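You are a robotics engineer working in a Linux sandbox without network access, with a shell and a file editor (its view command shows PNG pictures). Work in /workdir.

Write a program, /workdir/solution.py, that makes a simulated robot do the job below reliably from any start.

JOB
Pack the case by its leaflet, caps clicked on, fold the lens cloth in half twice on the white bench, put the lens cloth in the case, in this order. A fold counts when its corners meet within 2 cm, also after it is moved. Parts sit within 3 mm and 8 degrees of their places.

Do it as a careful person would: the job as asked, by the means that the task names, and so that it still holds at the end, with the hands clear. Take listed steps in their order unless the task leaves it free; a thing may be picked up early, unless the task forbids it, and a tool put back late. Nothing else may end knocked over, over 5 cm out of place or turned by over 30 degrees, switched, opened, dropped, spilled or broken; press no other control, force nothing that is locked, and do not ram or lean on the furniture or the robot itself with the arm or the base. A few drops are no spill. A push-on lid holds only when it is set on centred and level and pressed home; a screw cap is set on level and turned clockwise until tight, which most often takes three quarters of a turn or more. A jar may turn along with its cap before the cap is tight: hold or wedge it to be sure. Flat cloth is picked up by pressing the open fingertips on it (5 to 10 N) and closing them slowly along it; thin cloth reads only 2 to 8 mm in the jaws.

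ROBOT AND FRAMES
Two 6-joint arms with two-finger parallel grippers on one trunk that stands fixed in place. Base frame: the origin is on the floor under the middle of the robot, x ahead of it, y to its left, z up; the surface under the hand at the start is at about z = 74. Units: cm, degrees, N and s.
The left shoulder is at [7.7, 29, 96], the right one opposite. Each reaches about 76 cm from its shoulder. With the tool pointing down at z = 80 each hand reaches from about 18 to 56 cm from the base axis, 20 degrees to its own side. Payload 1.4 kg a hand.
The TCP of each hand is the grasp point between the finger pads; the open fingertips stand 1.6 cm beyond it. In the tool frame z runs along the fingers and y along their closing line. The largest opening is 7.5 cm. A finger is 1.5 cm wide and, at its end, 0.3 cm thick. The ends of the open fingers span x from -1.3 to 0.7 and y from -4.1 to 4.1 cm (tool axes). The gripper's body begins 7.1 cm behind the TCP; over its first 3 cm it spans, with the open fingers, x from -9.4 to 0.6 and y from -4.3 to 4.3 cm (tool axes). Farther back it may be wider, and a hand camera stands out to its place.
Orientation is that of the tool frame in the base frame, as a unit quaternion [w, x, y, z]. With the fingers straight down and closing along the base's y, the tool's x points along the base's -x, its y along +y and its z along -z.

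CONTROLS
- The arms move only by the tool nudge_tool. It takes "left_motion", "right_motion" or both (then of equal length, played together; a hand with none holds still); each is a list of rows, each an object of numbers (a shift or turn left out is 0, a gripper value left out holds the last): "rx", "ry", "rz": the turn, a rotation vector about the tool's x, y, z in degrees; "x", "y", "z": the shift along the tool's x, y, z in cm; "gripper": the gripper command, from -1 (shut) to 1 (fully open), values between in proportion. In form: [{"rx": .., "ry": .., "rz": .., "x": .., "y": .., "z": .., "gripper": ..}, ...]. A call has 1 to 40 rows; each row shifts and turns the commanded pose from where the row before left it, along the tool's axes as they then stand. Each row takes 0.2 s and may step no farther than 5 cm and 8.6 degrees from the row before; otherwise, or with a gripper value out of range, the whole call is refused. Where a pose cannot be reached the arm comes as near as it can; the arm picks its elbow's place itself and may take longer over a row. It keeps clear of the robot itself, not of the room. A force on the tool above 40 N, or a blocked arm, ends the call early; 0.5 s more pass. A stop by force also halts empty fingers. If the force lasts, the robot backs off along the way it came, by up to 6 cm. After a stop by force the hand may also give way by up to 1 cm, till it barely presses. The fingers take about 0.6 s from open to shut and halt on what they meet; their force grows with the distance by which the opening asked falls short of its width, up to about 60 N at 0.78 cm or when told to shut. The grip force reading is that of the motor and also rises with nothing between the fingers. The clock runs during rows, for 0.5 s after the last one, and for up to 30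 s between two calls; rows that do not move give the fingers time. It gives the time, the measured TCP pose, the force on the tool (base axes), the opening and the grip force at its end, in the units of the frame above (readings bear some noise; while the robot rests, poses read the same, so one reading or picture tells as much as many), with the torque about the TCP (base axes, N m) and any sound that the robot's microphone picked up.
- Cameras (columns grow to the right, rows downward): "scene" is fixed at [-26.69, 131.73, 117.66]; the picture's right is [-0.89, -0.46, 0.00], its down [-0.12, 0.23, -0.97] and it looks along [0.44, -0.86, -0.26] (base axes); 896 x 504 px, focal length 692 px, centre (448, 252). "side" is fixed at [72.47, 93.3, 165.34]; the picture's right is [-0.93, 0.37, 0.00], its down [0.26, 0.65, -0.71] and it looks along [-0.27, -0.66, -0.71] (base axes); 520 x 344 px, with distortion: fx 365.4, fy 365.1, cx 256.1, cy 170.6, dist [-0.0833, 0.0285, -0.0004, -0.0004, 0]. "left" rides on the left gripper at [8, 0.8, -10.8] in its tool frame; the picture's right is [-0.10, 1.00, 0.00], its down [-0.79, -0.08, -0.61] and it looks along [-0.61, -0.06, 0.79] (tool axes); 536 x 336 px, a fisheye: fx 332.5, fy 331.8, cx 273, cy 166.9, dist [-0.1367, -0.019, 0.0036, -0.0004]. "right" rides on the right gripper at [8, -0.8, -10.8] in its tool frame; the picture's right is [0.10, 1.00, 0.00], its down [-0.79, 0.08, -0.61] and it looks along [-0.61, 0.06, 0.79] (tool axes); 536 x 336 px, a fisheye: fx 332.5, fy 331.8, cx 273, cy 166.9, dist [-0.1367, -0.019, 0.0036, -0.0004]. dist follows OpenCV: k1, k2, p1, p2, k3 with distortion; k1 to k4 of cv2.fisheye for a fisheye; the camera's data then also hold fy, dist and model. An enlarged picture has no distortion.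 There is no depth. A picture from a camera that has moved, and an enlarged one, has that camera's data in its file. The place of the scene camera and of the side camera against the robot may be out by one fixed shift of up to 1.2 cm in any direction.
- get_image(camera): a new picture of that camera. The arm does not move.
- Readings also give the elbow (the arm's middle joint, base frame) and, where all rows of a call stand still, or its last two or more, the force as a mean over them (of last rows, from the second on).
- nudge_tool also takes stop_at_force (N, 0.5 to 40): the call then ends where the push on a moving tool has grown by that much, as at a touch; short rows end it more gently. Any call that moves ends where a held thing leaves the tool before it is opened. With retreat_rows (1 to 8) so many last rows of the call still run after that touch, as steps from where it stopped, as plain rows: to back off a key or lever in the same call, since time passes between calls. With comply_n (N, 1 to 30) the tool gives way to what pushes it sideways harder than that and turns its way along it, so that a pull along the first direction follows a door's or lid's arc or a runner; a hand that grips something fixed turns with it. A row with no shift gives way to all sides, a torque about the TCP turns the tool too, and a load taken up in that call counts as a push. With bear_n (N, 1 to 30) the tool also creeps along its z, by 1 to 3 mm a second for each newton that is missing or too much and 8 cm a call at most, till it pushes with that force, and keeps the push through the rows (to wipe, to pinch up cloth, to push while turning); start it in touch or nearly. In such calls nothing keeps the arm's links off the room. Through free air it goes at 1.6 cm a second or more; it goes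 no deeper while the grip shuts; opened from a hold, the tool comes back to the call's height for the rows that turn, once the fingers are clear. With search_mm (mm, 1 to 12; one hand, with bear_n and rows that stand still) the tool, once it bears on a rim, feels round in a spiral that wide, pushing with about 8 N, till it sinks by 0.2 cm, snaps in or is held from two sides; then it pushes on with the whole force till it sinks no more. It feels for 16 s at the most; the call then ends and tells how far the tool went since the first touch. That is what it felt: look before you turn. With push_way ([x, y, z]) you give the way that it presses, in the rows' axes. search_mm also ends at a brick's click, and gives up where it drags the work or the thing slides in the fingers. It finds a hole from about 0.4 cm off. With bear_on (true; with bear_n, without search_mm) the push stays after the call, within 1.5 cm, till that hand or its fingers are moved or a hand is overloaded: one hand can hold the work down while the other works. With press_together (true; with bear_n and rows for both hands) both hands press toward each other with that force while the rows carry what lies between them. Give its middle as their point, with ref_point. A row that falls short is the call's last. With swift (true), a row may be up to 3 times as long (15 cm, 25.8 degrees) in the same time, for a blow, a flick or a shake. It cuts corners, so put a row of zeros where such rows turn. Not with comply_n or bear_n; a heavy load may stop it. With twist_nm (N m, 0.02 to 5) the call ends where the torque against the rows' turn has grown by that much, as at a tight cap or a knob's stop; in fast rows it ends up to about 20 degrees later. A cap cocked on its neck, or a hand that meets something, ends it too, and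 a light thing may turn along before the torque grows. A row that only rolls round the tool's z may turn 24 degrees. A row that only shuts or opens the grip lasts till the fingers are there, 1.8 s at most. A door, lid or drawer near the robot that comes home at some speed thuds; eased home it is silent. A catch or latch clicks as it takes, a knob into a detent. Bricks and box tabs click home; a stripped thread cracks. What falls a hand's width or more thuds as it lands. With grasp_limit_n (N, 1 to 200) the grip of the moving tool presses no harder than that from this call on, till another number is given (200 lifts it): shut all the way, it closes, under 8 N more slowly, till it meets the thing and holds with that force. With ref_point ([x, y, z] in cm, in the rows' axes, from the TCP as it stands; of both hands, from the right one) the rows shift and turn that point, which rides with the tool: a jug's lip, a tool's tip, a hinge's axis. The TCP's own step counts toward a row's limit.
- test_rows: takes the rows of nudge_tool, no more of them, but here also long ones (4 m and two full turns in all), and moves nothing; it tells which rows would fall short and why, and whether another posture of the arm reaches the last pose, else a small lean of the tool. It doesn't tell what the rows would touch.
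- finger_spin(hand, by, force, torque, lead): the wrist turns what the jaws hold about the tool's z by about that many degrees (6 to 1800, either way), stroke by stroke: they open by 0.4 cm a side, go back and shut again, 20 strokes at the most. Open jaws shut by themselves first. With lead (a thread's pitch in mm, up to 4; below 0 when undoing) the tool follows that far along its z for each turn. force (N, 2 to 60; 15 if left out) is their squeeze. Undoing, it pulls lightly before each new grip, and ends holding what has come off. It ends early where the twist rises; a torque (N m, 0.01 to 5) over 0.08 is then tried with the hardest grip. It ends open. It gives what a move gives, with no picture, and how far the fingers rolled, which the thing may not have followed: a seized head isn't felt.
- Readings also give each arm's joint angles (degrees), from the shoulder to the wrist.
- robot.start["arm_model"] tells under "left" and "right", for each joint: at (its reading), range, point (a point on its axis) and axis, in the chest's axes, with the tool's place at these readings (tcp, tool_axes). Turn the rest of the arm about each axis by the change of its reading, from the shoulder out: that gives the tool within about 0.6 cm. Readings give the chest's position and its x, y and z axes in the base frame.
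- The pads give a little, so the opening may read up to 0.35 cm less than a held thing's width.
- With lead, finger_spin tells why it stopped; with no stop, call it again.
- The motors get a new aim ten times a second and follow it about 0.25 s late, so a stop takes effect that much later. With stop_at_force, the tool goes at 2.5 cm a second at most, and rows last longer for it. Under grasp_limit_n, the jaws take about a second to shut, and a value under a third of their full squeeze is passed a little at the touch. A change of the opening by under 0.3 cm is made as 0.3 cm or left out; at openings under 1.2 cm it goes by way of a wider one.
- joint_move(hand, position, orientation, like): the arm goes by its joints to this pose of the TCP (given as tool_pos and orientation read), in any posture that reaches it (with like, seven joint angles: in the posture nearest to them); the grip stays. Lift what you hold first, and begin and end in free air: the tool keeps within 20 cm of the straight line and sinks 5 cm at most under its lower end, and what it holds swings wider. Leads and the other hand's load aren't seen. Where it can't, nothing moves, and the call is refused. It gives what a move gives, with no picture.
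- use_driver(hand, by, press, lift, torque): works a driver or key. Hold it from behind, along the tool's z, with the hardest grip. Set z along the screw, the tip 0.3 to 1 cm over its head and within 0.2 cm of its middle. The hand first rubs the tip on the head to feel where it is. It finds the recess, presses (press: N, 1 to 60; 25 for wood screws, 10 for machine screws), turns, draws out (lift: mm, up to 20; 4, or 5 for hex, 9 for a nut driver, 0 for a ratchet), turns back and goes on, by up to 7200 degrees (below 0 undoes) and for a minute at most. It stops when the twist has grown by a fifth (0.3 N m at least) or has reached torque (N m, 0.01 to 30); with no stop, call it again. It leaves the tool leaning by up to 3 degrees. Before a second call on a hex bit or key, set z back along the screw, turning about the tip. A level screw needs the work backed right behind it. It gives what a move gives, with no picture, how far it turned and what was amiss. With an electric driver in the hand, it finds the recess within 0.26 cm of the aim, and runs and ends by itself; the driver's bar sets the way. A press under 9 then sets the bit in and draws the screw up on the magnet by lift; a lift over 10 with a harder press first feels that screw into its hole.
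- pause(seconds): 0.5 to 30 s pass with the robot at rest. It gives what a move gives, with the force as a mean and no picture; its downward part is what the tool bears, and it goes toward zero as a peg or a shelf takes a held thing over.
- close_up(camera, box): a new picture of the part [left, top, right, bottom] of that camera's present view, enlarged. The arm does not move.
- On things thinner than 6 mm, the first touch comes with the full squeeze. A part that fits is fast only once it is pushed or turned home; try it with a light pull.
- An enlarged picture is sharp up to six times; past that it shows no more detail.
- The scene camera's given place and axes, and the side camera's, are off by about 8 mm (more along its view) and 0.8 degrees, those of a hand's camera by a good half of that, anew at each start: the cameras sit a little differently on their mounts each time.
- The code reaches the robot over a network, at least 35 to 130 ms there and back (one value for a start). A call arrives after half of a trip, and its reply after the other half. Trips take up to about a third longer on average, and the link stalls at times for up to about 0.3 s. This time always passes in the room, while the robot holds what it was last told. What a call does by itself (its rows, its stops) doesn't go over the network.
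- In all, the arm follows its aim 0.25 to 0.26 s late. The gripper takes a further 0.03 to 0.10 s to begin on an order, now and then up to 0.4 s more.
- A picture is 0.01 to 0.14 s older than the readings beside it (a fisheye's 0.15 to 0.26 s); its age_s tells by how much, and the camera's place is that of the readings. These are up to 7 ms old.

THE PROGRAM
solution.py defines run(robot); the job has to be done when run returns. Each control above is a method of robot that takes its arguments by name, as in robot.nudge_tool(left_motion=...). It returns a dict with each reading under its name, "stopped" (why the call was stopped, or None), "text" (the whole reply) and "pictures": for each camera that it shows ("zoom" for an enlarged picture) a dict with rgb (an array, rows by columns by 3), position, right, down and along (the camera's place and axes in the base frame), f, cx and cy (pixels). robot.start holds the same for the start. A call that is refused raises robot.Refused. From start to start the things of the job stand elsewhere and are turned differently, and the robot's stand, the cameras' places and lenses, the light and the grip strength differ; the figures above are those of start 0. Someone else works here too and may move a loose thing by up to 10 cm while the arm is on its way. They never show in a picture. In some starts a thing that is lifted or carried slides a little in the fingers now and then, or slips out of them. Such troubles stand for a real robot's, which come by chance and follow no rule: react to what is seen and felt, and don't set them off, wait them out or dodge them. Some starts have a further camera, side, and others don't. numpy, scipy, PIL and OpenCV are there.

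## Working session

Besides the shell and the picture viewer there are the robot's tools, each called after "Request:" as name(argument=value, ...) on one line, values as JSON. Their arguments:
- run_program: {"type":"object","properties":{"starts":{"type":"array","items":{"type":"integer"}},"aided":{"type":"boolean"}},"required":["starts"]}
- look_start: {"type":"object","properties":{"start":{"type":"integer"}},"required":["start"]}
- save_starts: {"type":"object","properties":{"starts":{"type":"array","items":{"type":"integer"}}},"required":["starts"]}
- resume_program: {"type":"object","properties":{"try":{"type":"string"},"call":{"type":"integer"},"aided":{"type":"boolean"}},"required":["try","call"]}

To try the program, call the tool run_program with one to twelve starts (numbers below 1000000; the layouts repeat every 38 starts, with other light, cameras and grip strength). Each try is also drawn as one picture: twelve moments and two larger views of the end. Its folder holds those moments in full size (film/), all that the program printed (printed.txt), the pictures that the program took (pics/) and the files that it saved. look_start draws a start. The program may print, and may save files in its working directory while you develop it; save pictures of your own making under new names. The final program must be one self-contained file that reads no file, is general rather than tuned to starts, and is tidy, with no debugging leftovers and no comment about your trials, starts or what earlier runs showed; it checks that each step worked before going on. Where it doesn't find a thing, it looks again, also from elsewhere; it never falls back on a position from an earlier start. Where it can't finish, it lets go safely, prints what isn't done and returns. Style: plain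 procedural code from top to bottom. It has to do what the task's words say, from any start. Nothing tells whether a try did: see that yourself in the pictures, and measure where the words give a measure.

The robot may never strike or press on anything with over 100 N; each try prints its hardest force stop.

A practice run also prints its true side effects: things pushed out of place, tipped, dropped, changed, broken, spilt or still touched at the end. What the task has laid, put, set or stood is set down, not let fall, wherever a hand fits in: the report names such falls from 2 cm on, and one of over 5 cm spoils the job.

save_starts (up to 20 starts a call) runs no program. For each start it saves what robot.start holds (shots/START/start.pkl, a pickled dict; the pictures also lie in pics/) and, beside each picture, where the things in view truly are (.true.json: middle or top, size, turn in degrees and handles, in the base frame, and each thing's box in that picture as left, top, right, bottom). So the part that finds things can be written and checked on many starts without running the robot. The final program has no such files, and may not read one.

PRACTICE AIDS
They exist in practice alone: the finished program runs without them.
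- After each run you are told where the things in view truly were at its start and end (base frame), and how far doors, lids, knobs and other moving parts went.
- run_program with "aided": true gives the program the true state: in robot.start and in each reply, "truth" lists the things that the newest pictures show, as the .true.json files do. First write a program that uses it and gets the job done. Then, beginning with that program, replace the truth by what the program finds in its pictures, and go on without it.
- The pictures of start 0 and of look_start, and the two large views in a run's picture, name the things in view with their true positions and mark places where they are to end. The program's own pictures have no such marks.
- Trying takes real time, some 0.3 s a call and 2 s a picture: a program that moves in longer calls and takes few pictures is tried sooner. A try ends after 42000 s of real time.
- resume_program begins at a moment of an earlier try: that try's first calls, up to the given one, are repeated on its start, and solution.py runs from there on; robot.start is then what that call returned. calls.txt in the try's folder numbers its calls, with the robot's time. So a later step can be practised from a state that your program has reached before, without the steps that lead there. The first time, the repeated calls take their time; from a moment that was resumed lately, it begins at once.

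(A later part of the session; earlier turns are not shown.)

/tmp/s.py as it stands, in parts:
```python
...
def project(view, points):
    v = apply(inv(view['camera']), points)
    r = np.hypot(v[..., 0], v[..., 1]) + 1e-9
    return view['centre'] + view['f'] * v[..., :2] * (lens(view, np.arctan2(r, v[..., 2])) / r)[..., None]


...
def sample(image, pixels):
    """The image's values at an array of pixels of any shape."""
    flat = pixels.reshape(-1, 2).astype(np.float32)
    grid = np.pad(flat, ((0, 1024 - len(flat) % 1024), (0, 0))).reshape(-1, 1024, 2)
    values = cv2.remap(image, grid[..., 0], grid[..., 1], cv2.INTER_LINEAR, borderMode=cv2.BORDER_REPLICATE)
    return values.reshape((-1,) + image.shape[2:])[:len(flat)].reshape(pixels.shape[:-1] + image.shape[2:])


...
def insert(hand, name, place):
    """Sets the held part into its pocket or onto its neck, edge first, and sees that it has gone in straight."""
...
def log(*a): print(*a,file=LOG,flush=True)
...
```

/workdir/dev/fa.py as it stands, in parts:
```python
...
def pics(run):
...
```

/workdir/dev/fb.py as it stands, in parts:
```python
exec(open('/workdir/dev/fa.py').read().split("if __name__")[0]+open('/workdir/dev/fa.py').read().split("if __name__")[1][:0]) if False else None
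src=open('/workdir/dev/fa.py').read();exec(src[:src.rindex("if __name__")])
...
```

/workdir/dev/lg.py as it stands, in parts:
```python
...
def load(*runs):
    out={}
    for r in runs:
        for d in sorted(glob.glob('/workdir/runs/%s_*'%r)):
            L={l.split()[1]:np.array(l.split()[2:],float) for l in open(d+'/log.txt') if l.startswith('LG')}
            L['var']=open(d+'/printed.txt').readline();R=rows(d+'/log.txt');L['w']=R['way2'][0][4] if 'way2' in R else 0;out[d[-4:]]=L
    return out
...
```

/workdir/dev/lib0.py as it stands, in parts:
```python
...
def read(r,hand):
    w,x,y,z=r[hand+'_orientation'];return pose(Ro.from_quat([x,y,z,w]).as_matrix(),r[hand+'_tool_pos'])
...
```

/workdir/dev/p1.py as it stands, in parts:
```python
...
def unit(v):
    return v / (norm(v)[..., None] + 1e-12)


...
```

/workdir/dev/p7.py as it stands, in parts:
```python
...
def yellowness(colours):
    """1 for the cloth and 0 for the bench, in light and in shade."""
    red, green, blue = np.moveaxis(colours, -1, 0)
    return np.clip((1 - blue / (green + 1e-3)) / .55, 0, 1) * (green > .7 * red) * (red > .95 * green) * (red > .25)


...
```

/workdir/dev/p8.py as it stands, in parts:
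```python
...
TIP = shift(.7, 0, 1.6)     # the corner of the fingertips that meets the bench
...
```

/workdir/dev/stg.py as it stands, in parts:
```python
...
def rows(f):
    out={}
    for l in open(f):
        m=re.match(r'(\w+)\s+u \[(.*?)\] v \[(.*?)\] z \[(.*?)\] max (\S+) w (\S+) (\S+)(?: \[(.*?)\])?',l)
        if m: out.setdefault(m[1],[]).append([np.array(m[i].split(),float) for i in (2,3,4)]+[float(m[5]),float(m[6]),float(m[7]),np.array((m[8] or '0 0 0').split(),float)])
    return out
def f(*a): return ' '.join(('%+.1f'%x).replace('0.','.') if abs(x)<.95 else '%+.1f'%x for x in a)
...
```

View /workdir/v/a.png

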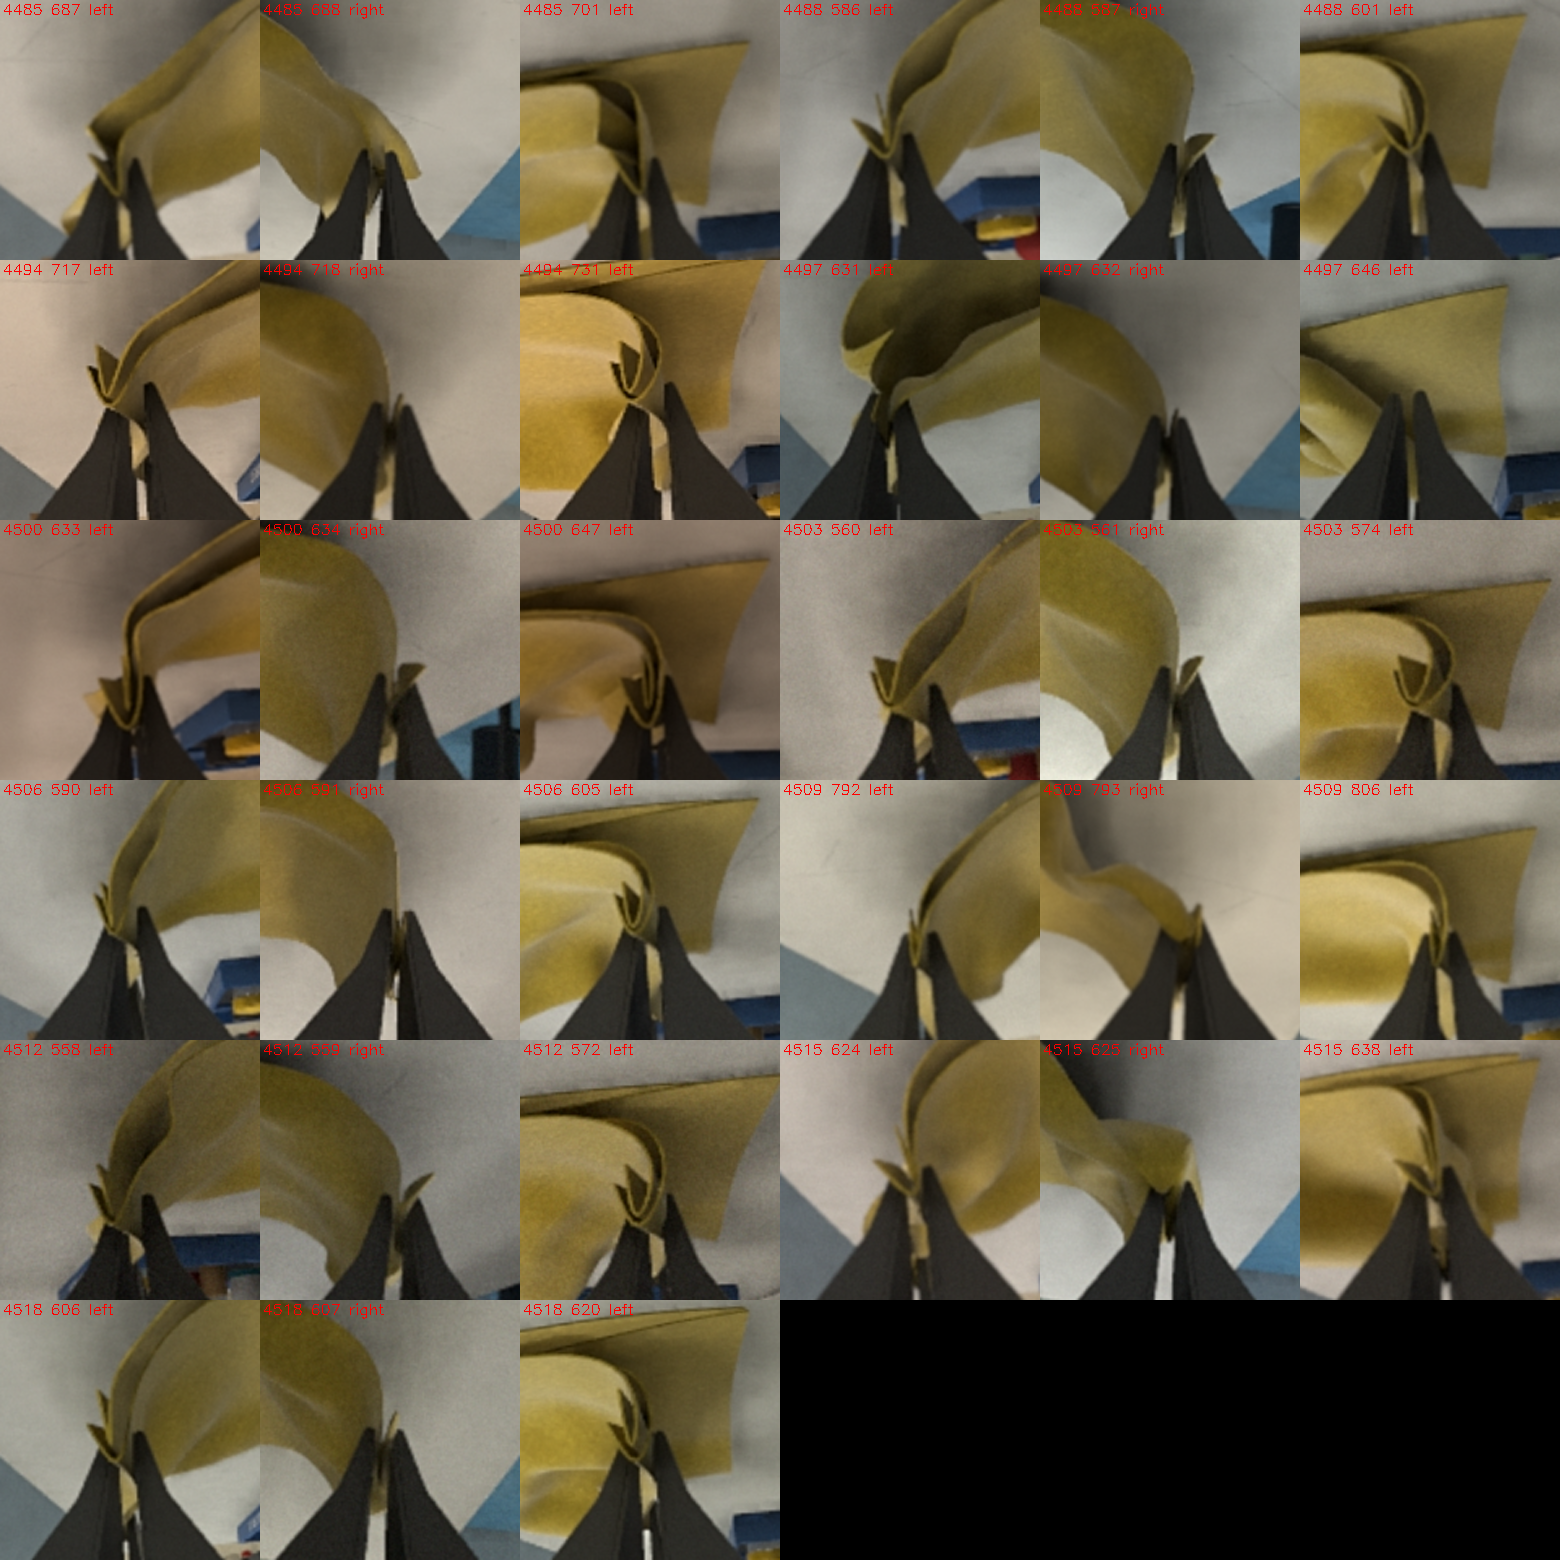

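```bash
cd /workdir/dev; cat p7.py; cat stg.py; ls ../runs | cut -d_ -f1 | sort -n | uniq | tail -15 | tr '\n' ' '; grep -h behind ../runs/125_start4450/log.txt | head; ls ../runs/125_start*|head -30
```

```text
# ---------------------------------------------------------------- seeing the cloth

CELL = .25
MAP_X, MAP_Y = np.arange(10, 95, CELL), np.arange(-55, 75, CELL)


def top_view(views, z=BENCH + .15):
    """The bench seen from above, put together from the views, and where any of them shows it."""
    places = grid_points(MAP_X, MAP_Y, z)
    total, sight = np.zeros((len(places), 3)), np.zeros(len(places))
    for view in views:
        pixels, eye = project(view, places), view['camera'][:3, 3] - places
        weight = usable(view, pixels) * (30 * eye[:, 2] / norm(eye) ** 2) ** 6
        total += sample(view['image'], pixels) * weight[:, None]
        sight += weight
    return (total / (sight[:, None] + 1e-12)).reshape(len(MAP_X), len(MAP_Y), 3), sight.reshape(len(MAP_X), -1) > .003


def yellowness(colours):
    """1 for the cloth and 0 for the bench, in light and in shade."""
    red, green, blue = np.moveaxis(colours, -1, 0)
    return np.clip((1 - blue / (green + 1e-3)) / .55, 0, 1) * (green > .7 * red) * (red > .95 * green) * (red > .25)


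def find_front(views):
    """The x at which the bench begins."""
    image, seen = top_view(views, BENCH)
    pale = (image.min(2) > .55) & (image.min(2) > .8 * image.max(2)) | (yellowness(image) > .5)
    span = abs(MAP_Y - W['scene']['case'][1, 3] - 10) < 40
    off = ((seen & ~pale)[:, span].sum(1) >= .7 * seen[:, span].sum(1))
    nearest = min(T[0, 3] for T in W['scene'].values())
    return MAP_X[off & (MAP_X < nearest)].max(initial=17) + 1


def cloth_outline(views):
    """Points around the largest yellow patch, and those of them beyond which nothing is seen."""
    image, seen = top_view(views)
    yellow = (seen & (yellowness(image) > .5)).astype(np.uint8)
    contours = cv2.findContours(cv2.morphologyEx(yellow, cv2.MORPH_OPEN, np.ones((3, 3))), cv2.RETR_EXTERNAL,
                                cv2.CHAIN_APPROX_NONE)[0]
    contour = max(contours, key=cv2.contourArea, default=None)
    if contour is None or cv2.contourArea(contour) * CELL ** 2 < 35:
        return np.zeros((0, 2)), np.zeros((0, 2))
    columns, rows = contour[:, 0].T
    outline = np.c_[MAP_X[rows], MAP_Y[columns]]
    return outline, outline[cv2.erode(seen.astype(np.uint8), np.ones((5, 5)))[rows, columns] == 0]


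def rectangle(outline, line=90):
    """The smallest rectangle around the points: middle, the axis nearest to the line, width along it, and length."""
    (x, y), sizes, angle = cv2.minAreaRect(outline.astype(np.float32))
    k = round((line - angle) / 90)
    return np.array([x, y]), angle + 90 * k, sizes[k % 2] - .5, sizes[1 - k % 2] - .5


def spots(piece, ahead, across):
    """Points of a rectangle, by shares of its half length and half width."""
    middle, line, width, length = piece
    return (middle + np.multiply.outer(ahead, direction(line - 90)) * length / 2
            + np.multiply.outer(across, direction(line)) * width / 2)


def see_cloth(hand, piece):
    """Looks at the cloth, which is thought to be this rectangle, till all of its outline is seen."""
    views, need = [], np.ones(8)
    targets = spots(piece, [-1, -1, -1, 0, 1, 1, 1, 0], [-1, 0, 1, 1, 1, 0, -1, -1])
    for attempt in range(8):
        hand, T, worth = best_view([hand] if attempt < 4 else SIDE, np.c_[targets, np.full(len(need), BENCH)], need)
        use(hand)
        travel(hand, T, FULL_OPEN)
        views.append(look(hand))
        outline, unsure = cloth_outline(views)
        if len(unsure) < .01 * len(outline):
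            return outline
        need = need * (1 - .8 * worth)
        if len(unsure):
            unsure = unsure[::1 + len(unsure) // 8]
            targets = np.vstack([targets, unsure + 3 * unit(unsure - outline.mean(0))])
            need = np.r_[need / 3, np.ones(len(unsure))]
    raise Trouble('the cloth is not in plain sight')


def see_edge(view, start, along, inward):
    """How far inward of the stretch from start to start + along the view shows an edge of the cloth, or None."""
    across = np.arange(-3, 3.01, .05)
    places = start + np.linspace(0, 1, 15)[:, None, None] * along + across[:, None] * inward
    pixels = project(view, np.dstack([places, np.full(places.shape[:2], BENCH + .15)]))
    yellow, seen = yellowness(sample(view['image'], pixels)), usable(view, pixels)
    steps = np.where(seen[:, 12:] & seen[:, :-12], yellow[:, 12:] - yellow[:, :-12], 0)
    found = [np.average(across[6:-6], weights=np.maximum(s - .7 * s.max(), 0)) for s in steps if s.max() > .5]
    return np.median(found) if len(found) > 3 else None


def see_corner(view, place, course, leg=1.5, height=.15):
    """The corner of the cloth that lies near the place and points along the course, or None if it is hidden.

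    It is the corner of the right angle that just holds the cloth's tip, over legs of the given length.
    """
    steps = np.arange(-3 - leg, 4, .05)
    places = place + steps[:, None, None] * direction(course - 45) + steps[:, None] * direction(course + 45)
    pixels = project(view, np.dstack([places, np.full(places.shape[:2], BENCH + height)]))
    seen = usable(view, pixels)
    yellow = ((yellowness(sample(view['image'], pixels)) > .5) & seen).astype(np.uint8)
    cells = np.argwhere(cv2.morphologyEx(yellow, cv2.MORPH_OPEN, np.ones((5, 5))))
    if not len(cells):
        return None
    i, j = cells[cells.sum(1) > cells.sum(1).max() - leg / .05].max(0)
    plain = 10 < min(i, j) and max(i, j) < len(steps) - 6 and seen[norm(places - places[i, j]) < .7].all()
    return places[i, j] if plain else None


def cloth_share(view, point, reach):
    """How much of a level patch around the point the view shows to be cloth."""
    patch = grid_points(*(np.linspace(-reach, reach, 9) + point[:2, None]), point[2])
    return (yellowness(sample(view['image'], project(view, patch))) > .5).mean()


"""per-stage corner mismatches: python3 stg.py run [run..]"""
import sys,glob,re,numpy as np
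def rows(f):
    out={}
    for l in open(f):
        m=re.match(r'(\w+)\s+u \[(.*?)\] v \[(.*?)\] z \[(.*?)\] max (\S+) w (\S+) (\S+)(?: \[(.*?)\])?',l)
        if m: out.setdefault(m[1],[]).append([np.array(m[i].split(),float) for i in (2,3,4)]+[float(m[5]),float(m[6]),float(m[7]),np.array((m[8] or '0 0 0').split(),float)])
    return out
def f(*a): return ' '.join(('%+.1f'%x).replace('0.','.') if abs(x)<.95 else '%+.1f'%x for x in a)
if __name__=='__main__':
  for r in sys.argv[1:]:
    for d in sorted(glob.glob('/workdir/runs/%s_*'%r)):
        try: R=rows(d+'/log.txt')
        except Exception: continue
        s=d.split('/')[-1].replace('_start',':')
        for t in ('strip','shut2','way2'):
            if t in R: u,v,z,*o=R[t][-1 if t=='shut2' else 0];s+=' |%s %s'%(t[:2],f(u[0]-u[3],v[0]-v[3]))+(' n %s'%f(v[1]-v[2]) if t=='strip' else ' z %.1f %.1f w %.2f %.2f'%(z[1],z[2],o[1],o[2]) if t=='shut2' else '')
        for t in ('rel2','end2'):
            if t in R:
                u,v,z,m,*o=R[t][0];s+=' |%s 03 %s 12 %s P %s z %.1f %.1f = %.1f'%(t[:3],f(u[0]-u[3],v[0]-v[3]),f(u[1]-u[2],v[1]-v[2]),f((u[1]+u[2]-u[0]-u[3])/2,(v[1]+v[2]-v[0]-v[3])/2),z[1],z[2],m) if t=='rel2' else ' > %.1f'%m
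        print(s)
112 113 114 115 116 117 118 119 120 121 122 123 124 125 126 aim behind 1.0 0.0
aim behind 0.0 0.0
../runs/125_start4407:
calls.txt
d.pkl
film
film.png
log.txt
pics
printed.txt
solution.py
z00_lifted2.png
z01_laid2.png
z02_free2.png
z03_rel2.png

../runs/125_start4450:
calls.txt
d.pkl
film
film.png
log.txt
pics
printed.txt
solution.py
z00_lifted2.png
z01_lifted2.png
z02_laid2.png
z03_free2.png
z04_rel2.png

../runs/125_start4453:
```

```bash
cd /workdir/dev; cat > bk.py <<'EOF'
src=open('/workdir/dev/fa.py').read();exec(src[:src.rindex("if __name__")])
sys.path.insert(0,'/workdir/dev');import stg
D=(1.5,2,2.5,3,3.5,4)
def prof(v):
    T=v['tool'];tip=(T@TIP)[:3,3];a=unit(T[:3,1]*[1,1,0]);a*=np.sign(a[0])
    b=np.arange(-3,3,.05);out=[]
    for d in D:
        P=tip-b[:,None]*a-[0,0,d];y=yellowness(sample(v['image'],project(v,P)))>.5
        out.append(b[y].max() if y.any() else -3)
    return out
def crop(v,t):
    im=cv2.resize((v['image'][40:200,190:350,::-1]*190).clip(0,255).astype(np.uint8),(200,200),interpolation=cv2.INTER_CUBIC);cv2.putText(im,t,(2,14),0,.45,(0,0,255),1);return im
R=[]
for r in sys.argv[1:]:
  for d in sorted(glob.glob('/workdir/runs/%s_*'%r)):
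    run=d.split('/')[-1]
    if os.path.exists(d+'/d.pkl'):
        VS,C=load(run);rows=stg.rows(d+'/log.txt')
        L=[v for i,v in enumerate(VS[:-1]) if v['hand']=='left' and v['dist'] is not None and v['opening']<1.2 and VS[i+1]['hand']=='right' and VS[i+1]['n']==v['n']+1 and 76.5<(v['tool']@TIP)[2,3]<79 and VS[i-1]['opening']>2]
        res=rows['end2'][0][3] if 'end2' in rows else rows['rel2'][0][3] if 'rel2' in rows else -1
    else:
        V=pics(run);N=sorted(V);L=[V[n] for n in N if V[n]['hand']=='left' and n+1 in V and n>500][:1];res=0
    for k,v in enumerate(L):
        R.append((max(prof(v)[2:]),run,k,len(L),res,prof(v),v))
R.sort(key=lambda r:-r[0])
for r in R[:40]: print(r[1],'%d/%d'%(r[2]+1,r[3]),r[4],np.round(r[5],1),round(r[6]['opening'],2))
print(len(R),[round(r[0],1) for r in R[40:]],[r[4] for r in R[40:]])
I=[crop(r[6],'%s %d/%d %.1f'%(r[1][-4:],r[2]+1,r[3],r[4])) for r in R[:24]]
cv2.imwrite('/workdir/v/a.png',np.vstack([np.hstack(I[i:i+8]) for i in range(0,24,8)]))
EOF
timeout 560 python3 bk.py 120 121 122 123 124 125 126
```

```text
121_start4401 1/2 1.7 [1.9 2.1 2.3 2.5 2.7 2.9] 0.76
123_start4377 1/2 3.0 [2.7 2.9 2.9 2.9 2.9 2.9] 0.4
123_start4379 1/2 2.4 [2.4 2.5 2.7 2.8 2.9 2.9] 0.97
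123_start4401 1/2 1.7 [2.4 2.5 2.6 2.8 2.9 2.9] 0.83
125_start4450 1/2 2.0 [2.6 2.7 2.9 2.9 2.9 2.9] 0.97
126_start4497 1/1 0 [1.9 1.9 1.9 1.8 1.6 1.2] 7.5
122_start4410 1/1 0 [ 1.2  0.9  0.8  0.6  0.3 -0. ] 7.5
125_start4453 1/1 3.6 [ 0.8  0.7  0.5  0.3  0.1 -0.2] 0.38
121_start4401 2/2 1.7 [ 1.   0.6  0.4  0.  -0.4 -0.7] 0.32
122_start4440 1/1 0 [ 1.2  0.4  0.2 -0.2 -0.7 -1.2] 7.5
123_start4379 2/2 2.4 [ 0.7  0.5  0.2 -0.2 -0.6 -1. ] 0.36
125_start4474 1/1 1.4 [ 0.3  0.3  0.1 -0.1 -0.5 -1. ] 0.44
126_start4518 1/1 0 [ 0.5  0.4  0.1 -0.2 -0.6 -1. ] 7.5
126_start4506 1/1 0 [ 0.5  0.3  0.  -0.3 -0.6 -0.9] 7.5
126_start4515 1/1 0 [ 0.1  0.1  0.  -0.1 -0.4 -0.7] 7.5
123_start4401 2/2 1.7 [ 0.4  0.1 -0.1 -0.4 -0.7 -1.1] 0.4
126_start4488 1/1 0 [ 0.4  0.2 -0.1 -0.5 -1.1 -1.8] 7.5
122_start4437 1/1 0 [ 0.2  0.  -0.3 -0.7 -1.  -1.4] 7.5
122_start4415 1/1 0 [ 0.6  0.5 -0.3 -1.2 -1.8 -2.5] 7.5
126_start4512 1/1 0 [ 0.3  0.  -0.3 -0.8 -1.2 -1.8] 7.5
121_start4374 1/1 2.1 [-0.2 -0.3 -0.4 -0.5 -0.6 -0.8] 0.46
121_start4398 1/1 1.6 [ 0.5  0.1 -0.4 -0.9 -1.3 -1.8] 0.45
123_start4403 1/1 1.7 [ 0.4  0.1 -0.4 -1.  -1.7 -2.3] 0.4
122_start4427 1/1 0 [ 1.   0.1 -0.4 -1.3 -2.  -2.6] 7.5
122_start4409 1/1 0 [ 0.  -0.2 -0.5 -0.8 -1.3 -1.6] 7.5
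123_start4396 1/1 1.9 [ 0.2 -0.1 -0.5 -1.  -1.4 -1.8] 0.47
123_start4407 1/1 2.2 [-0.  -0.3 -0.7 -1.1 -1.5 -2. ] 0.38
125_start4450 2/2 2.0 [ 0.  -0.3 -0.7 -1.1 -1.5 -1.9] 0.49
125_start4455 1/1 1.4 [-0.1 -0.3 -0.7 -1.1 -1.6 -2. ] 0.46
122_start4414 1/1 0 [ 0.2 -0.2 -0.7 -1.3 -1.8 -2.4] 7.5
124_start4401 1/1 1.5 [ 0.  -0.2 -0.8 -1.4 -2.  -2.4] 0.36
125_start4476 1/1 1.2 [ 0.2  0.  -0.8 -1.9 -2.9 -3. ] 0.4
124_start4377 1/1 1.9 [-0.2 -0.5 -0.9 -1.4 -1.9 -2.4] 0.3
122_start4432 1/1 0 [-0.3 -0.6 -1.  -1.3 -1.7 -2.1] 7.5
125_start4457 1/1 1.6 [ 0.  -0.4 -1.  -1.6 -2.1 -2.7] 0.46
126_start4494 1/1 0 [ 0.8 -0.3 -1.  -1.8 -2.6 -3. ] 7.5
121_start4381 1/1 1.0 [ 0.  -0.4 -1.  -1.6 -2.2 -2.7] 0.49
124_start4398 1/1 1.5 [-0.3 -0.6 -1.  -1.4 -1.8 -2.2] 0.46
125_start4407 1/1 1.6 [ 0.1 -0.5 -1.  -1.6 -2.1 -2.6] 0.45
125_start4462 1/1 1.2 [-0.2 -0.6 -1.  -1.5 -1.9 -2.4] 0.44
72 [np.float64(-1.1), np.float64(-1.1), np.float64(-1.1), np.float64(-1.1), np.float64(-1.1), np.float64(-1.1), np.float64(-1.2), np.float64(-1.2), np.float64(-1.2), np.float64(-1.2), np.float64(-1.2), np.float64(-1.3), np.float64(-1.4), np.float64(-1.4), np.float64(-1.4), np.float64(-1.4), np.float64(-1.4), np.float64(-1.4), np.float64(-1.4), np.float64(-1.5), np.float64(-1.5), np.float64(-1.6), np.float64(-1.6), np.float64(-1.6), np.float64(-1.7), np.float64(-1.8), np.float64(-1.9), np.float64(-1.9), np.float64(-1.9), np.float64(-2.4), -3, -3] [2.8, 1.5, 1.3, 3.0, 1.3, 1.7, 0, 1.6, 2.0, 1.5, 2.1, 1.6, 1.7, 1.4, 1.4, 1.6, 1.8, 0, 1.5, 1.8, 1.4, 1.6, 1.9, 1.3, 0, 1.9, 1.6, 0, 0, 0, 0, 2.9]
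```

View /workdir/v/a.png

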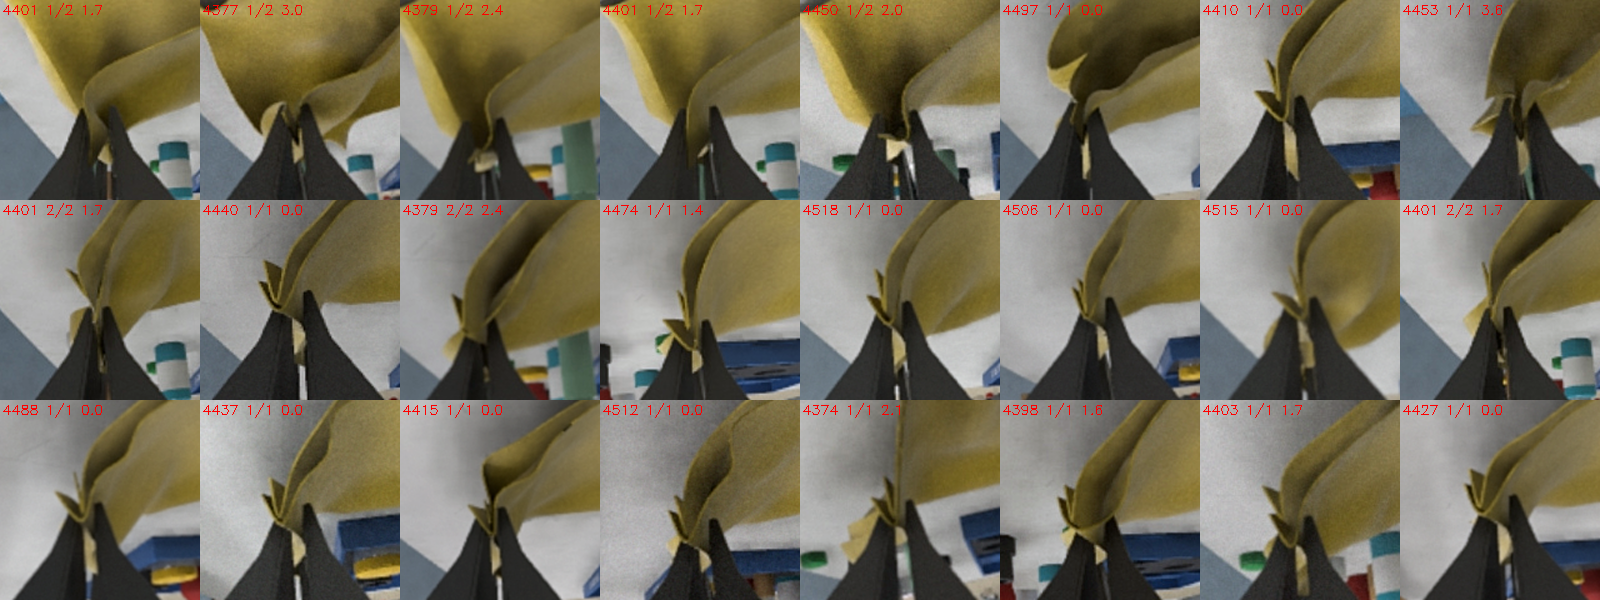

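```bash
cd /workdir/dev; sed -e "s/L=\[v for i,v/L=[VS[i+1] for i,v/; s/L=\[V\[n\] for/L=[V[n+1] for/; s/R\[:40\]/R[:12]/; s/^print(len(R).*//" bk.py > bk2.py; timeout 560 python3 bk2.py 120 121 123 124 125; python3 stg.py 124 125; cat > su.py <<'EOF'
import stg,glob,sys
for r in sys.argv[1:]:
    for d in sorted(glob.glob('/workdir/runs/%s_*'%r),key=lambda d:int(d[-4:])%38):
        R=stg.rows(d+'/log.txt');s='%s L%2d'%(d[-4:],int(d[-4:])%38)
        for t in ('laid2','free2','borne2','stroked2','rel2','end2'):
            if t in R:
                u,v,z,m,*o=R[t][0];b=(u[0]+u[3])/2;s+=' |%s %s'%(t[:3],stg.f(u[1]-b,u[2]-b))
        print(s,m)
EOF
python3 su.py 124 125
```

```text
121_start4401 2/2 1.7 [ 0.   0.1  0.  -0.2 -0.5 -1.1] 0.4
123_start4401 2/2 1.7 [ 0.   0.1 -0.  -0.3 -0.8 -1.5] 0.49
125_start4476 1/1 1.2 [ 0.1  0.1 -0.1 -0.4 -1.2 -2.8] 0.43
121_start4403 1/1 1.4 [-0.1 -0.1 -0.3 -0.7 -1.4 -2.6] 0.43
124_start4403 1/1 1.5 [-0.  -0.1 -0.3 -0.6 -1.2 -2.1] 0.44
121_start4374 1/1 2.1 [-0.1 -0.2 -0.3 -0.6 -1.  -1.6] 0.44
124_start4386 1/1 1.4 [ 0.  -0.1 -0.3 -0.5 -0.9 -1.3] 0.44
124_start4407 1/1 2.9 [-0.1 -0.2 -0.3 -0.5 -0.9 -3. ] 0.38
125_start4450 2/2 2.0 [-0.1 -0.1 -0.3 -0.7 -1.4 -2.2] 0.43
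123_start4386 1/1 1.9 [ 0.  -0.1 -0.4 -0.7 -1.1 -1.6] 0.44
123_start4392 1/1 2.0 [-0.  -0.2 -0.4 -0.9 -1.7 -2.7] 0.46
123_start4407 1/1 2.2 [ 0.  -0.1 -0.4 -0.8 -1.5 -2.4] 0.44
124:4374 |st +.3 +.5 n +.1 |sh +.2 +.6 z 0.3 0.1 w 0.44 0.46 |wa +.2 +.7 |rel 03 +.8 +.5 12 +.9 -.4 P +.4 -.0 z 0.9 1.3 = 1.5
124:4377 |st +.5 -.2 n -1.1 |sh +.3 +.1 z 0.4 0.1 w 0.30 0.36 |wa +.4 +.2 |rel 03 +.6 +.3 12 +.6 -.5 P +.7 -.6 z 1.3 1.4 = 1.9
124:4379 |st +.5 +.0 n -.2 |sh +.4 +.0 z 0.4 0.1 w 0.48 0.44 |wa +.3 +.0 |rel 03 +.4 +.0 12 +.9 -.4 P -.2 +.4 z 1.0 1.3 = 1.5
124:4381 |st +.5 +.0 n +.0 |sh +.5 +.2 z 0.8 0.1 w 0.51 0.46 |wa +.4 +.4 |rel 03 +1.2 +.3 12 +1.1 +.2 P -.4 -.3 z 0.9 1.3 = 1.9
124:4386 |st +.4 +.2 n -.2 |sh +.4 +.2 z 0.3 0.0 w 0.46 0.44 |wa +.3 +.3 |rel 03 +.5 +.4 12 +.7 -.4 P -.2 +.1 z 1.1 1.3 = 1.4
124:4392 |st +.6 +.1 n -.1 |sh +.6 +.1 z 3.2 0.1 w 0.30 0.35 |wa +.5 +.3 |rel 03 +1.4 +.4 12 +.9 +.0 P -.3 -.4 z 0.3 1.5 = 2.1
124:4396 |st +.5 +.0 n +.0 |sh +.4 +.1 z 0.3 0.1 w 0.51 0.47 |wa +.3 +.2 |rel 03 +.8 +.3 12 +.8 -.2 P +.2 -.3 z 0.9 1.2 = 1.3
124:4398 |st +.1 +.9 n -.2 |sh +.0 +.9 z 0.4 0.1 w 0.46 0.41 |wa +.1 +1.0 |rel 03 +.5 +.8 12 +.7 -.3 P -.4 +.1 z 0.9 1.3 = 1.5
124:4400 |st +.2 -.1 n -.4 |sh +.2 +.0 z 0.3 0.0 w 0.44 0.44 |wa +.2 +.1 |rel 03 +.5 +.2 12 +.6 -.2 P -.4 +.1 z 1.1 1.4 = 1.6
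124:4401 |st +.7 -.5 n -.1 |sh +.0 +.7 z 1.0 1.4 w 0.36 0.41 |wa -.2 +1.5 |rel 03 +.0 +1.4 12 +1.1 +.2 P -.6 -.0 z 1.2 0.3 = 1.5
124:4403 |st +.1 +.3 n -.3 |sh +.1 +.4 z 0.5 0.0 w 0.39 0.44 |wa +.1 +.4 |rel 03 +.3 +.5 12 +.5 -.2 P +.1 +.5 z 0.9 1.3 = 1.5
124:4407 |st -.2 +.8 n -.2 |sh -.2 +.8 z 0.9 1.0 w 0.34 0.38 |wa -.2 +.7 |rel 03 +.3 +.8 12 +.8 -.6 P +.5 -1.9 z 1.4 1.2 = 2.9
125:4407 |st +.3 +.6 n -.0 |sh +.2 +.6 z 0.2 0.0 w 0.45 0.44 |wa +.2 +.6 |rel 03 +.9 +.7 12 +.9 -.2 P -.1 +.5 z 1.1 1.3 = 1.6
125:4450 |st +.6 +.3 n -.1 |sh +.2 +.7 z 0.6 0.0 w 0.49 0.43 |wa +.0 +.7 |rel 03 +.7 +.6 12 +.7 -.2 P -.1 +1.1 z 1.1 1.4 = 2.0
125:4453 |st +.8 +.7 n -.3 |sh +.2 +1.2 z 1.2 0.6 w 0.40 0.42 |wa +.4 +1.4 |rel 03 +.7 +1.3 12 +1.7 -.3 P -1.6 +2.0 z 1.2 1.0 = 3.6
125:4455 |st +.4 +.0 n -.1 |sh +.5 +.2 z 0.5 0.1 w 0.49 0.41 |wa +.4 +.1 |rel 03 +.5 +.2 12 +.6 -.4 P -.2 +.1 z 1.0 1.4 = 1.4
125:4457 |st +.5 +.1 n -.1 |sh +.5 +.1 z 0.6 0.1 w 0.46 0.46 |wa +.4 +.2 |rel 03 +.6 +.1 12 +.6 -.2 P -.2 +.6 z 1.2 1.4 = 1.6
125:4462 |st +.4 +.3 n -.2 |sh +.4 +.4 z 0.4 0.0 w 0.44 0.44 |wa +.3 +.3 |rel 03 +.6 +.4 12 +.6 -.1 P +.1 -.2 z 1.1 1.3 = 1.2
125:4468 |st +.7 -.2 n +.0 |sh +.6 +.0 z 1.4 1.3 w 0.39 0.39 |wa +.6 +.8 |rel 03 +1.3 +.6 12 +1.2 +.0 P -.5 +.0 z 1.2 0.8 = 1.8
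125:4472 |st +.7 -.3 n -.1 |sh +.4 +.2 z 3.1 0.1 w 0.31 0.39 |wa +.5 +.3 |rel 03 +.6 +.3 12 +.7 +.0 P +1.1 -.2 z 0.3 1.2 = 1.7
125:4474 |st +.5 +.5 n -.0 |sh +.4 +.6 z 0.8 0.0 w 0.44 0.44 |wa +.4 +.6 |rel 03 +.4 +.5 12 +.9 -.1 P +.3 +.3 z 1.0 1.4 = 1.4
125:4476 |st +.1 +.2 n -.3 |sh +.0 +.3 z 0.8 1.3 w 0.40 0.43 |wa +.0 +.3 |rel 03 +.2 +.3 12 +.5 -.1 P -.0 +.8 z 0.8 0.6 = 1.2
125:4477 |st -.1 +1.1 n -.1 |sh -.3 +1.2 z 0.6 1.2 w 0.32 0.36 |wa -.3 +1.2 |rel 03 +.3 +1.2 12 +1.0 -.3 P -.3 -.3 z 1.1 0.4 = 1.3
125:4479 |st +.2 +.2 n -.1 |sh +.2 +.3 z 0.3 0.1 w 0.48 0.48 |wa +.2 +.3 |rel 03 +.3 +.3 12 +.2 -.1 P +.2 +.5 z 0.9 1.2 = 1.3
4374 L 4 |lai -3.8 -3.6 |fre +.4 -1.2 |bor +.4 -1.2 |str +.8 -.4 |rel +.8 -.1 1.5
4377 L 7 |lai -2.9 -2.8 |fre +.2 -1.9 |bor +.2 -1.8 |str +.9 -.2 |rel +1.0 +.4 1.9
4379 L 9 |lai -3.9 -3.6 |fre -.9 -2.4 |bor -.9 -2.4 |str -.2 -1.2 |rel +.3 -.6 1.5
4381 L11 |lai -3.2 -2.7 |fre -.3 -2.3 |bor -.2 -2.4 |str +.2 -1.2 |rel +.2 -.9 1.9
4386 L16 |lai -3.8 -3.6 |fre -.6 -2.1 |bor -.6 -2.1 |str +.1 -.9 |rel +.2 -.5 1.4
4392 L22 |lai -2.6 -2.6 |fre +.1 -2.1 |bor +.1 -2.1 |str +.1 -1.2 |rel +.1 -.8 2.1
4396 L26 |lai -3.5 -3.1 |fre +.2 -1.4 |bor +.2 -1.4 |str +.7 -.3 |rel +.6 -.2 1.3
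4398 L28 |lai -3.7 -3.4 |fre -.7 -2.3 |bor -.7 -2.4 |str +.0 -.9 |rel -.1 -.8 1.5
4400 L30 |lai -3.8 -3.7 |fre -.8 -2.3 |bor -.9 -2.4 |str -.2 -1.2 |rel -.2 -.8 1.6
4401 L31 |lai -3.2 -3.1 |fre -.9 -1.3 |bor -.9 -1.4 |str -.1 -1.4 |rel -.1 -1.2 1.5
4403 L33 |lai -3.6 -3.2 |fre -.4 -2.0 |bor -.4 -1.9 |str +.2 -.4 |rel +.3 -.2 1.5
4407 L37 |lai -3.5 -3.4 |fre +.3 -1.4 |bor +.4 -1.3 |str +1.0 -.4 |rel +.8 +.1 2.9
4450 L 4 |lai -3.7 -3.0 |fre -.6 -2.2 |bor -.6 -2.1 |str -.0 -.9 |rel +.2 -.4 2.0
4453 L 7 |lai -2.9 -3.5 |fre -1.2 -2.9 |bor -1.3 -3.0 |str -.9 -2.9 |rel -.7 -2.4 3.6
4455 L 9 |lai -3.4 -2.9 |fre -.3 -1.8 |bor -.3 -1.8 |str +.1 -.7 |rel +.1 -.5 1.4
4457 L11 |lai -3.3 -2.8 |fre -.3 -2.0 |bor -.3 -2.1 |str +.1 -.8 |rel +.1 -.5 1.6
4462 L16 |lai -3.4 -3.0 |fre -.5 -1.7 |bor -.6 -1.8 |str +.3 -.5 |rel +.4 -.2 1.2
4468 L22 |lai -3.1 -3.3 |fre -.4 -1.7 |bor -.4 -1.6 |str +.2 -1.2 |rel +.1 -1.1 1.8
4472 L26 |lai -2.5 -2.6 |fre +1.4 -.5 |bor +1.4 -.4 |str +1.3 +.4 |rel +1.4 +.7 1.7
4474 L28 |lai -3.3 -2.8 |fre +.1 -1.3 |bor +.2 -1.3 |str +.6 -.4 |rel +.8 -.1 1.4
4476 L30 |lai -3.7 -2.9 |fre -.6 -1.1 |bor -.6 -1.0 |str +.2 -.3 |rel +.2 -.3 1.2
4477 L31 |lai -3.8 -2.9 |fre -.5 -1.2 |bor -.5 -1.2 |str +.4 -.9 |rel +.2 -.8 1.3
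4479 L33 |lai -3.7 -3.4 |fre -.4 -1.9 |bor -.4 -1.9 |str +.1 -.7 |rel +.2 +.0 1.3
4407 L37 |lai -3.4 -3.2 |fre -.3 -1.9 |bor -.4 -2.1 |str +.4 -.8 |rel +.4 -.5 1.6
```

```bash
cd /workdir/runs; for r in $(seq 70 125); do d=$(ls -d ${r}_* 2>/dev/null | head -1); [ -z "$d" ] && continue; echo "$r: $(cat ${r}_*/printed.txt | grep '^{' | sort -u | tr '\n' ' ' | cut -c1-260) || $(grep -h 'scoop(downs, ' $d/solution.py | grep -v def | head -1 | tr -s ' ') $(grep -h 'land(hand, pose(rot(tilt' $d/solution.py | head -1 | sed 's/.*down, //')"; done
```

```text
100: {'HEM': array([ 3.2, -1.2])} {'HEM': array([1.2, 0.6])}  ||  empty = scoop(downs, axes[0]) 
101: {}  ||  empty = scoop(downs, axes[0]) 
102: {}  ||  empty = scoop(downs, axes[0]) 
103: {'KINDS': 'UUV'}  ||  empty = scoop(downs, axes[0]) 
104: {'EDGE': {'left': 3.2, 'right': 1.5}, 'BEHIND': 2}  ||  empty = scoop(downs, axes[0]) 
105:  ||  empty = scoop(downs, axes[0]) 
106:  ||  empty = scoop(downs, axes[0]) 
107: {'GAPE': 5.9, 'STAND': 2.1, 'TILT': 4.0}  ||  empty = scoop(downs, axes[0]) 
108: {'SWING': 1.4}  ||  empty = scoop(downs, axes[0]) 
109: {'FORCE': 1, 'INSIDE': 2.5, 'WIDE': 1.2}  ||  empty = scoop(downs, axes[0]) 
110:  ||  empty = scoop(downs, axes[0]) 
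111:  ||  empty = scoop(downs, axes[0]) 
112: {'GRIP': 'loop', 'RUN': 4.5}  ||  empty = scoop(downs, axes[0]) 
113: {'GRIP': array([ 0. , -4.2])} {'GRIP': array([ 2.5, -4.2])}  ||  empty = scoop(downs, axes[0], 5.9, 4) width, 6)
114:  ||  empty = scoop(downs, axes[0], 5.9, 4) width, 6)
115: {'DI': 0.6, 'LP': 35} {'DI': 1.6}  ||  empty = scoop(downs, axes[0], 5.9, 4) width, 6)
116: {'DI': -0.45} {'DI': -0.8}  ||  empty = scoop(downs, axes[0], 5.9, 4) width, 6)
117: {'H0': 0.4, 'H1': -0.3}  ||  empty = scoop(downs, axes[0], 5.9, 4) width, 6)
118:  ||  empty = scoop(downs, axes[0], 5.9, 4) width, 6)
119:  ||  empty = scoop(downs, axes[0], 5.9, 4) width, 6)
120: {'SHUT': 0.3}  ||  empty = scoop(downs, axes[0], 5.9, 4) width, 6)
121:  ||  scoop(downs, axes[0], 5.9, 4) width, 6)
122:  ||  scoop(downs, axes[0], 5.9, 4) width, 6)
123:  ||  landed.update(scoop(downs, axes[0], 5.9, 4)) width, 6)
124:  ||  scoop(downs, axes[0], 5.9, 4) width, 6)
125:  ||  scoop(downs, axes[0], 5.9, 4) width, 6)
```

```bash
cd /workdir/dev; cat > sl.py <<'EOF'
import stg,glob,sys,collections,numpy as np
L=collections.defaultdict(list)
for r in range(int(sys.argv[1]),int(sys.argv[2])+1):
    for d in sorted(glob.glob('/workdir/runs/%s_*'%r)):
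        try: R=stg.rows(d+'/log.txt')
        except Exception: continue
        if 'shut2' in R and 'strip' in R:
            u,v,z,m,a,b,*o=R['shut2'][0];U,V,*_=R['landed2' if 'landed2' in R else 'strip'][0]
            L[int(d.split('start')[1])%38].append('%.2f/%.2f %s z%.1f,%.1f%s'%(a,b,stg.f(u[0]-u[3]-U[0]+U[3]),z[1],z[2],'R'*(len(R['shut2'])>1)))
for k in sorted(L): print(k,' | '.join(L[k]).replace('0.','.'))
EOF
python3 sl.py 112 125
```

```text
0 .19/.80 +.0 z.5,1.3
2 .38/.22 -.1 z.7,.0
3 .22/.18 +.3 z.1,.0
4 .22/.40 +.0 z3.0,.2 | .49/.39 +.0 z.6,.0 | .26/.24 -.3 z2.9,.2 | .22/.42 -.9 z3.8,.7 | .34/.28 -.6 z.6,.0 | .20/.20 -.3 z1.7,.1 | .39/.31 +.0 z.2,.1 | .46/.44 -.2 z.9,.3 | .53/.44 -.1 z.9,.0 | .44/.46 -.1 z.3,.1 | .97/.43 -.2 z2.2,.5R
6 .30/.24 -.1 z.7,.6
7 .26/.17 -.1 z.4,1.0 | .43/.45 -.6 z.9,.7 | .42/.39 +.0 z.3,.1 | .40/.39 -.6 z1.1,.0R | .30/.36 -.2 z.4,.1 | .40/.42 -.6 z1.2,.6
9 .34/.40 +.0 z.7,1.3 | .44/.80 -.1 z1.9,.0 | .47/.43 -.1 z.3,.0 | .41/.44 -.1 z.7,.0 | .97/.39 +.0 z2.8,.2R | .48/.44 -.1 z.4,.1 | .49/.41 +.1 z.5,.1
10 .36/.33 -.2 z.4,.1
11 .45/.26 +.1 z.2,.0 | .22/.41 -.1 z2.7,.2 | .22/.41 -.2 z3.0,.1 | .44/.40 -.1 z.6,.1 | .45/.43 -.6 z.5,.2 | .42/.35 -.5 z.6,.1 | .40/.45 -.2 z1.1,.1 | .49/.46 -.1 z.4,.1 | .49/.43 -.1 z.3,.1 | .51/.46 +.0 z.8,.1 | .46/.46 +.0 z.6,.1
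12 .21/.39 -.1 z1.5,.1
13 .47/.38 -.0 z.5,.1
14 .22/.40 -.1 z1.6,.1
15 .46/.44 +.0 z.7,.2
16 .20/.27 -.4 z1.7,1.3 | .23/.36 -.6 z.8,1.6 | .28/.42 -.5 z3.2,.1 | .48/.44 +.0 z.6,.1 | .46/.44 +.0 z.3,.0 | .46/.44 -.0 z.3,.0 | .44/.44 -.0 z.4,.0
17 .37/.41 -.2 z.2,.0
18 .46/.42 +.0 z.4,.0
19 .18/.24 -.2 z1.7,1.1 | .20/.24 -.1 z.7,1.3
20 .42/.45 -.2 z.1,.0
21 .41/.34 -.1 z.7,.0
22 .48/.28 -.0 z.6,.1 | .21/.24 -1.2 z.5,.3 | .46/.48 -.1 z.2,.1 | .46/.41 -.1 z.9,.9 | .35/.46 -.1 z3.1,.3 | .30/.35 +.0 z3.2,.1 | .39/.39 -.1 z1.4,1.3
23 .88/.26 +.0 z1.9,.3
24 .42/.25 -.4 z.3,.1 | .46/.41 -.1 z.2,.1
26 .28/.25 -.1 z.5,.1 | .51/.42 -.1 z.4,.0 | .45/.42 -.4 z.7,.0 | .47/.43 +.0 z.7,.1 | .47/.47 +.0 z.7,.1 | .51/.47 -.1 z.3,.1 | .31/.39 -.3 z3.1,.1
27 .48/.38 -.2 z.5,.1
28 .49/.40 -.1 z.4,.1 | .29/.25 +.0 z.4,.1 | .47/.40 -.9 z.7,.1 | .54/.45 -.2 z.7,.2 | .46/.42 +.0 z.2,.0 | .47/.39 -.1 z.3,.1 | .46/.41 -.1 z.4,.1 | .44/.44 -.1 z.8,.0
29 .24/.42 -.9 z1.3,.1
30 .50/.36 +.2 z.3,.0 | .48/.34 +.0 z.6,.1 | .29/.43 -1.0 z.9,.2 | .27/.27 -.1 z.4,.0 | .45/.36 -.1 z.9,.2 | .42/.39 +.0 z.6,.0 | .45/.45 -.2 z.4,.0 | .48/.44 -.1 z.4,.1 | .48/.44 -.1 z.5,.0 | .44/.44 +.0 z.3,.0 | .40/.43 -.1 z.8,1.3
31 .20/.37 -.2 z1.1,.1 | .22/.37 -.4 z1.6,.6 | .35/.29 -.1 z1.0,1.3 | .46/.82 +.0 z.3,.0 | .76/.40 -.1 z3.6,1.0R | .83/.50 +.0 z3.3,.3R | .36/.41 -.7 z1.0,1.4 | .32/.36 -.2 z.6,1.2
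32 .44/.41 +.0 z.3,.0
33 .41/.45 +.0 z.3,.0 | .43/.82 +.0 z.5,.1 | .44/.21 +.0 z.4,.2 | .44/.40 +.0 z.4,.1 | .42/.43 -.1 z.7,.4 | .40/.45 -.2 z.8,.1 | .39/.44 +.0 z.5,.0 | .48/.48 +.0 z.3,.1
34 .82/.42 +.0 z2.3,.8R | .81/.44 -.3 z2.2,.9R
37 .46/.42 -.3 z.2,.0 | .47/.45 -.1 z.2,.0 | .38/.44 -.1 z.5,.1 | .34/.38 +.0 z.9,1.0 | .45/.44 -.1 z.2,.0
```

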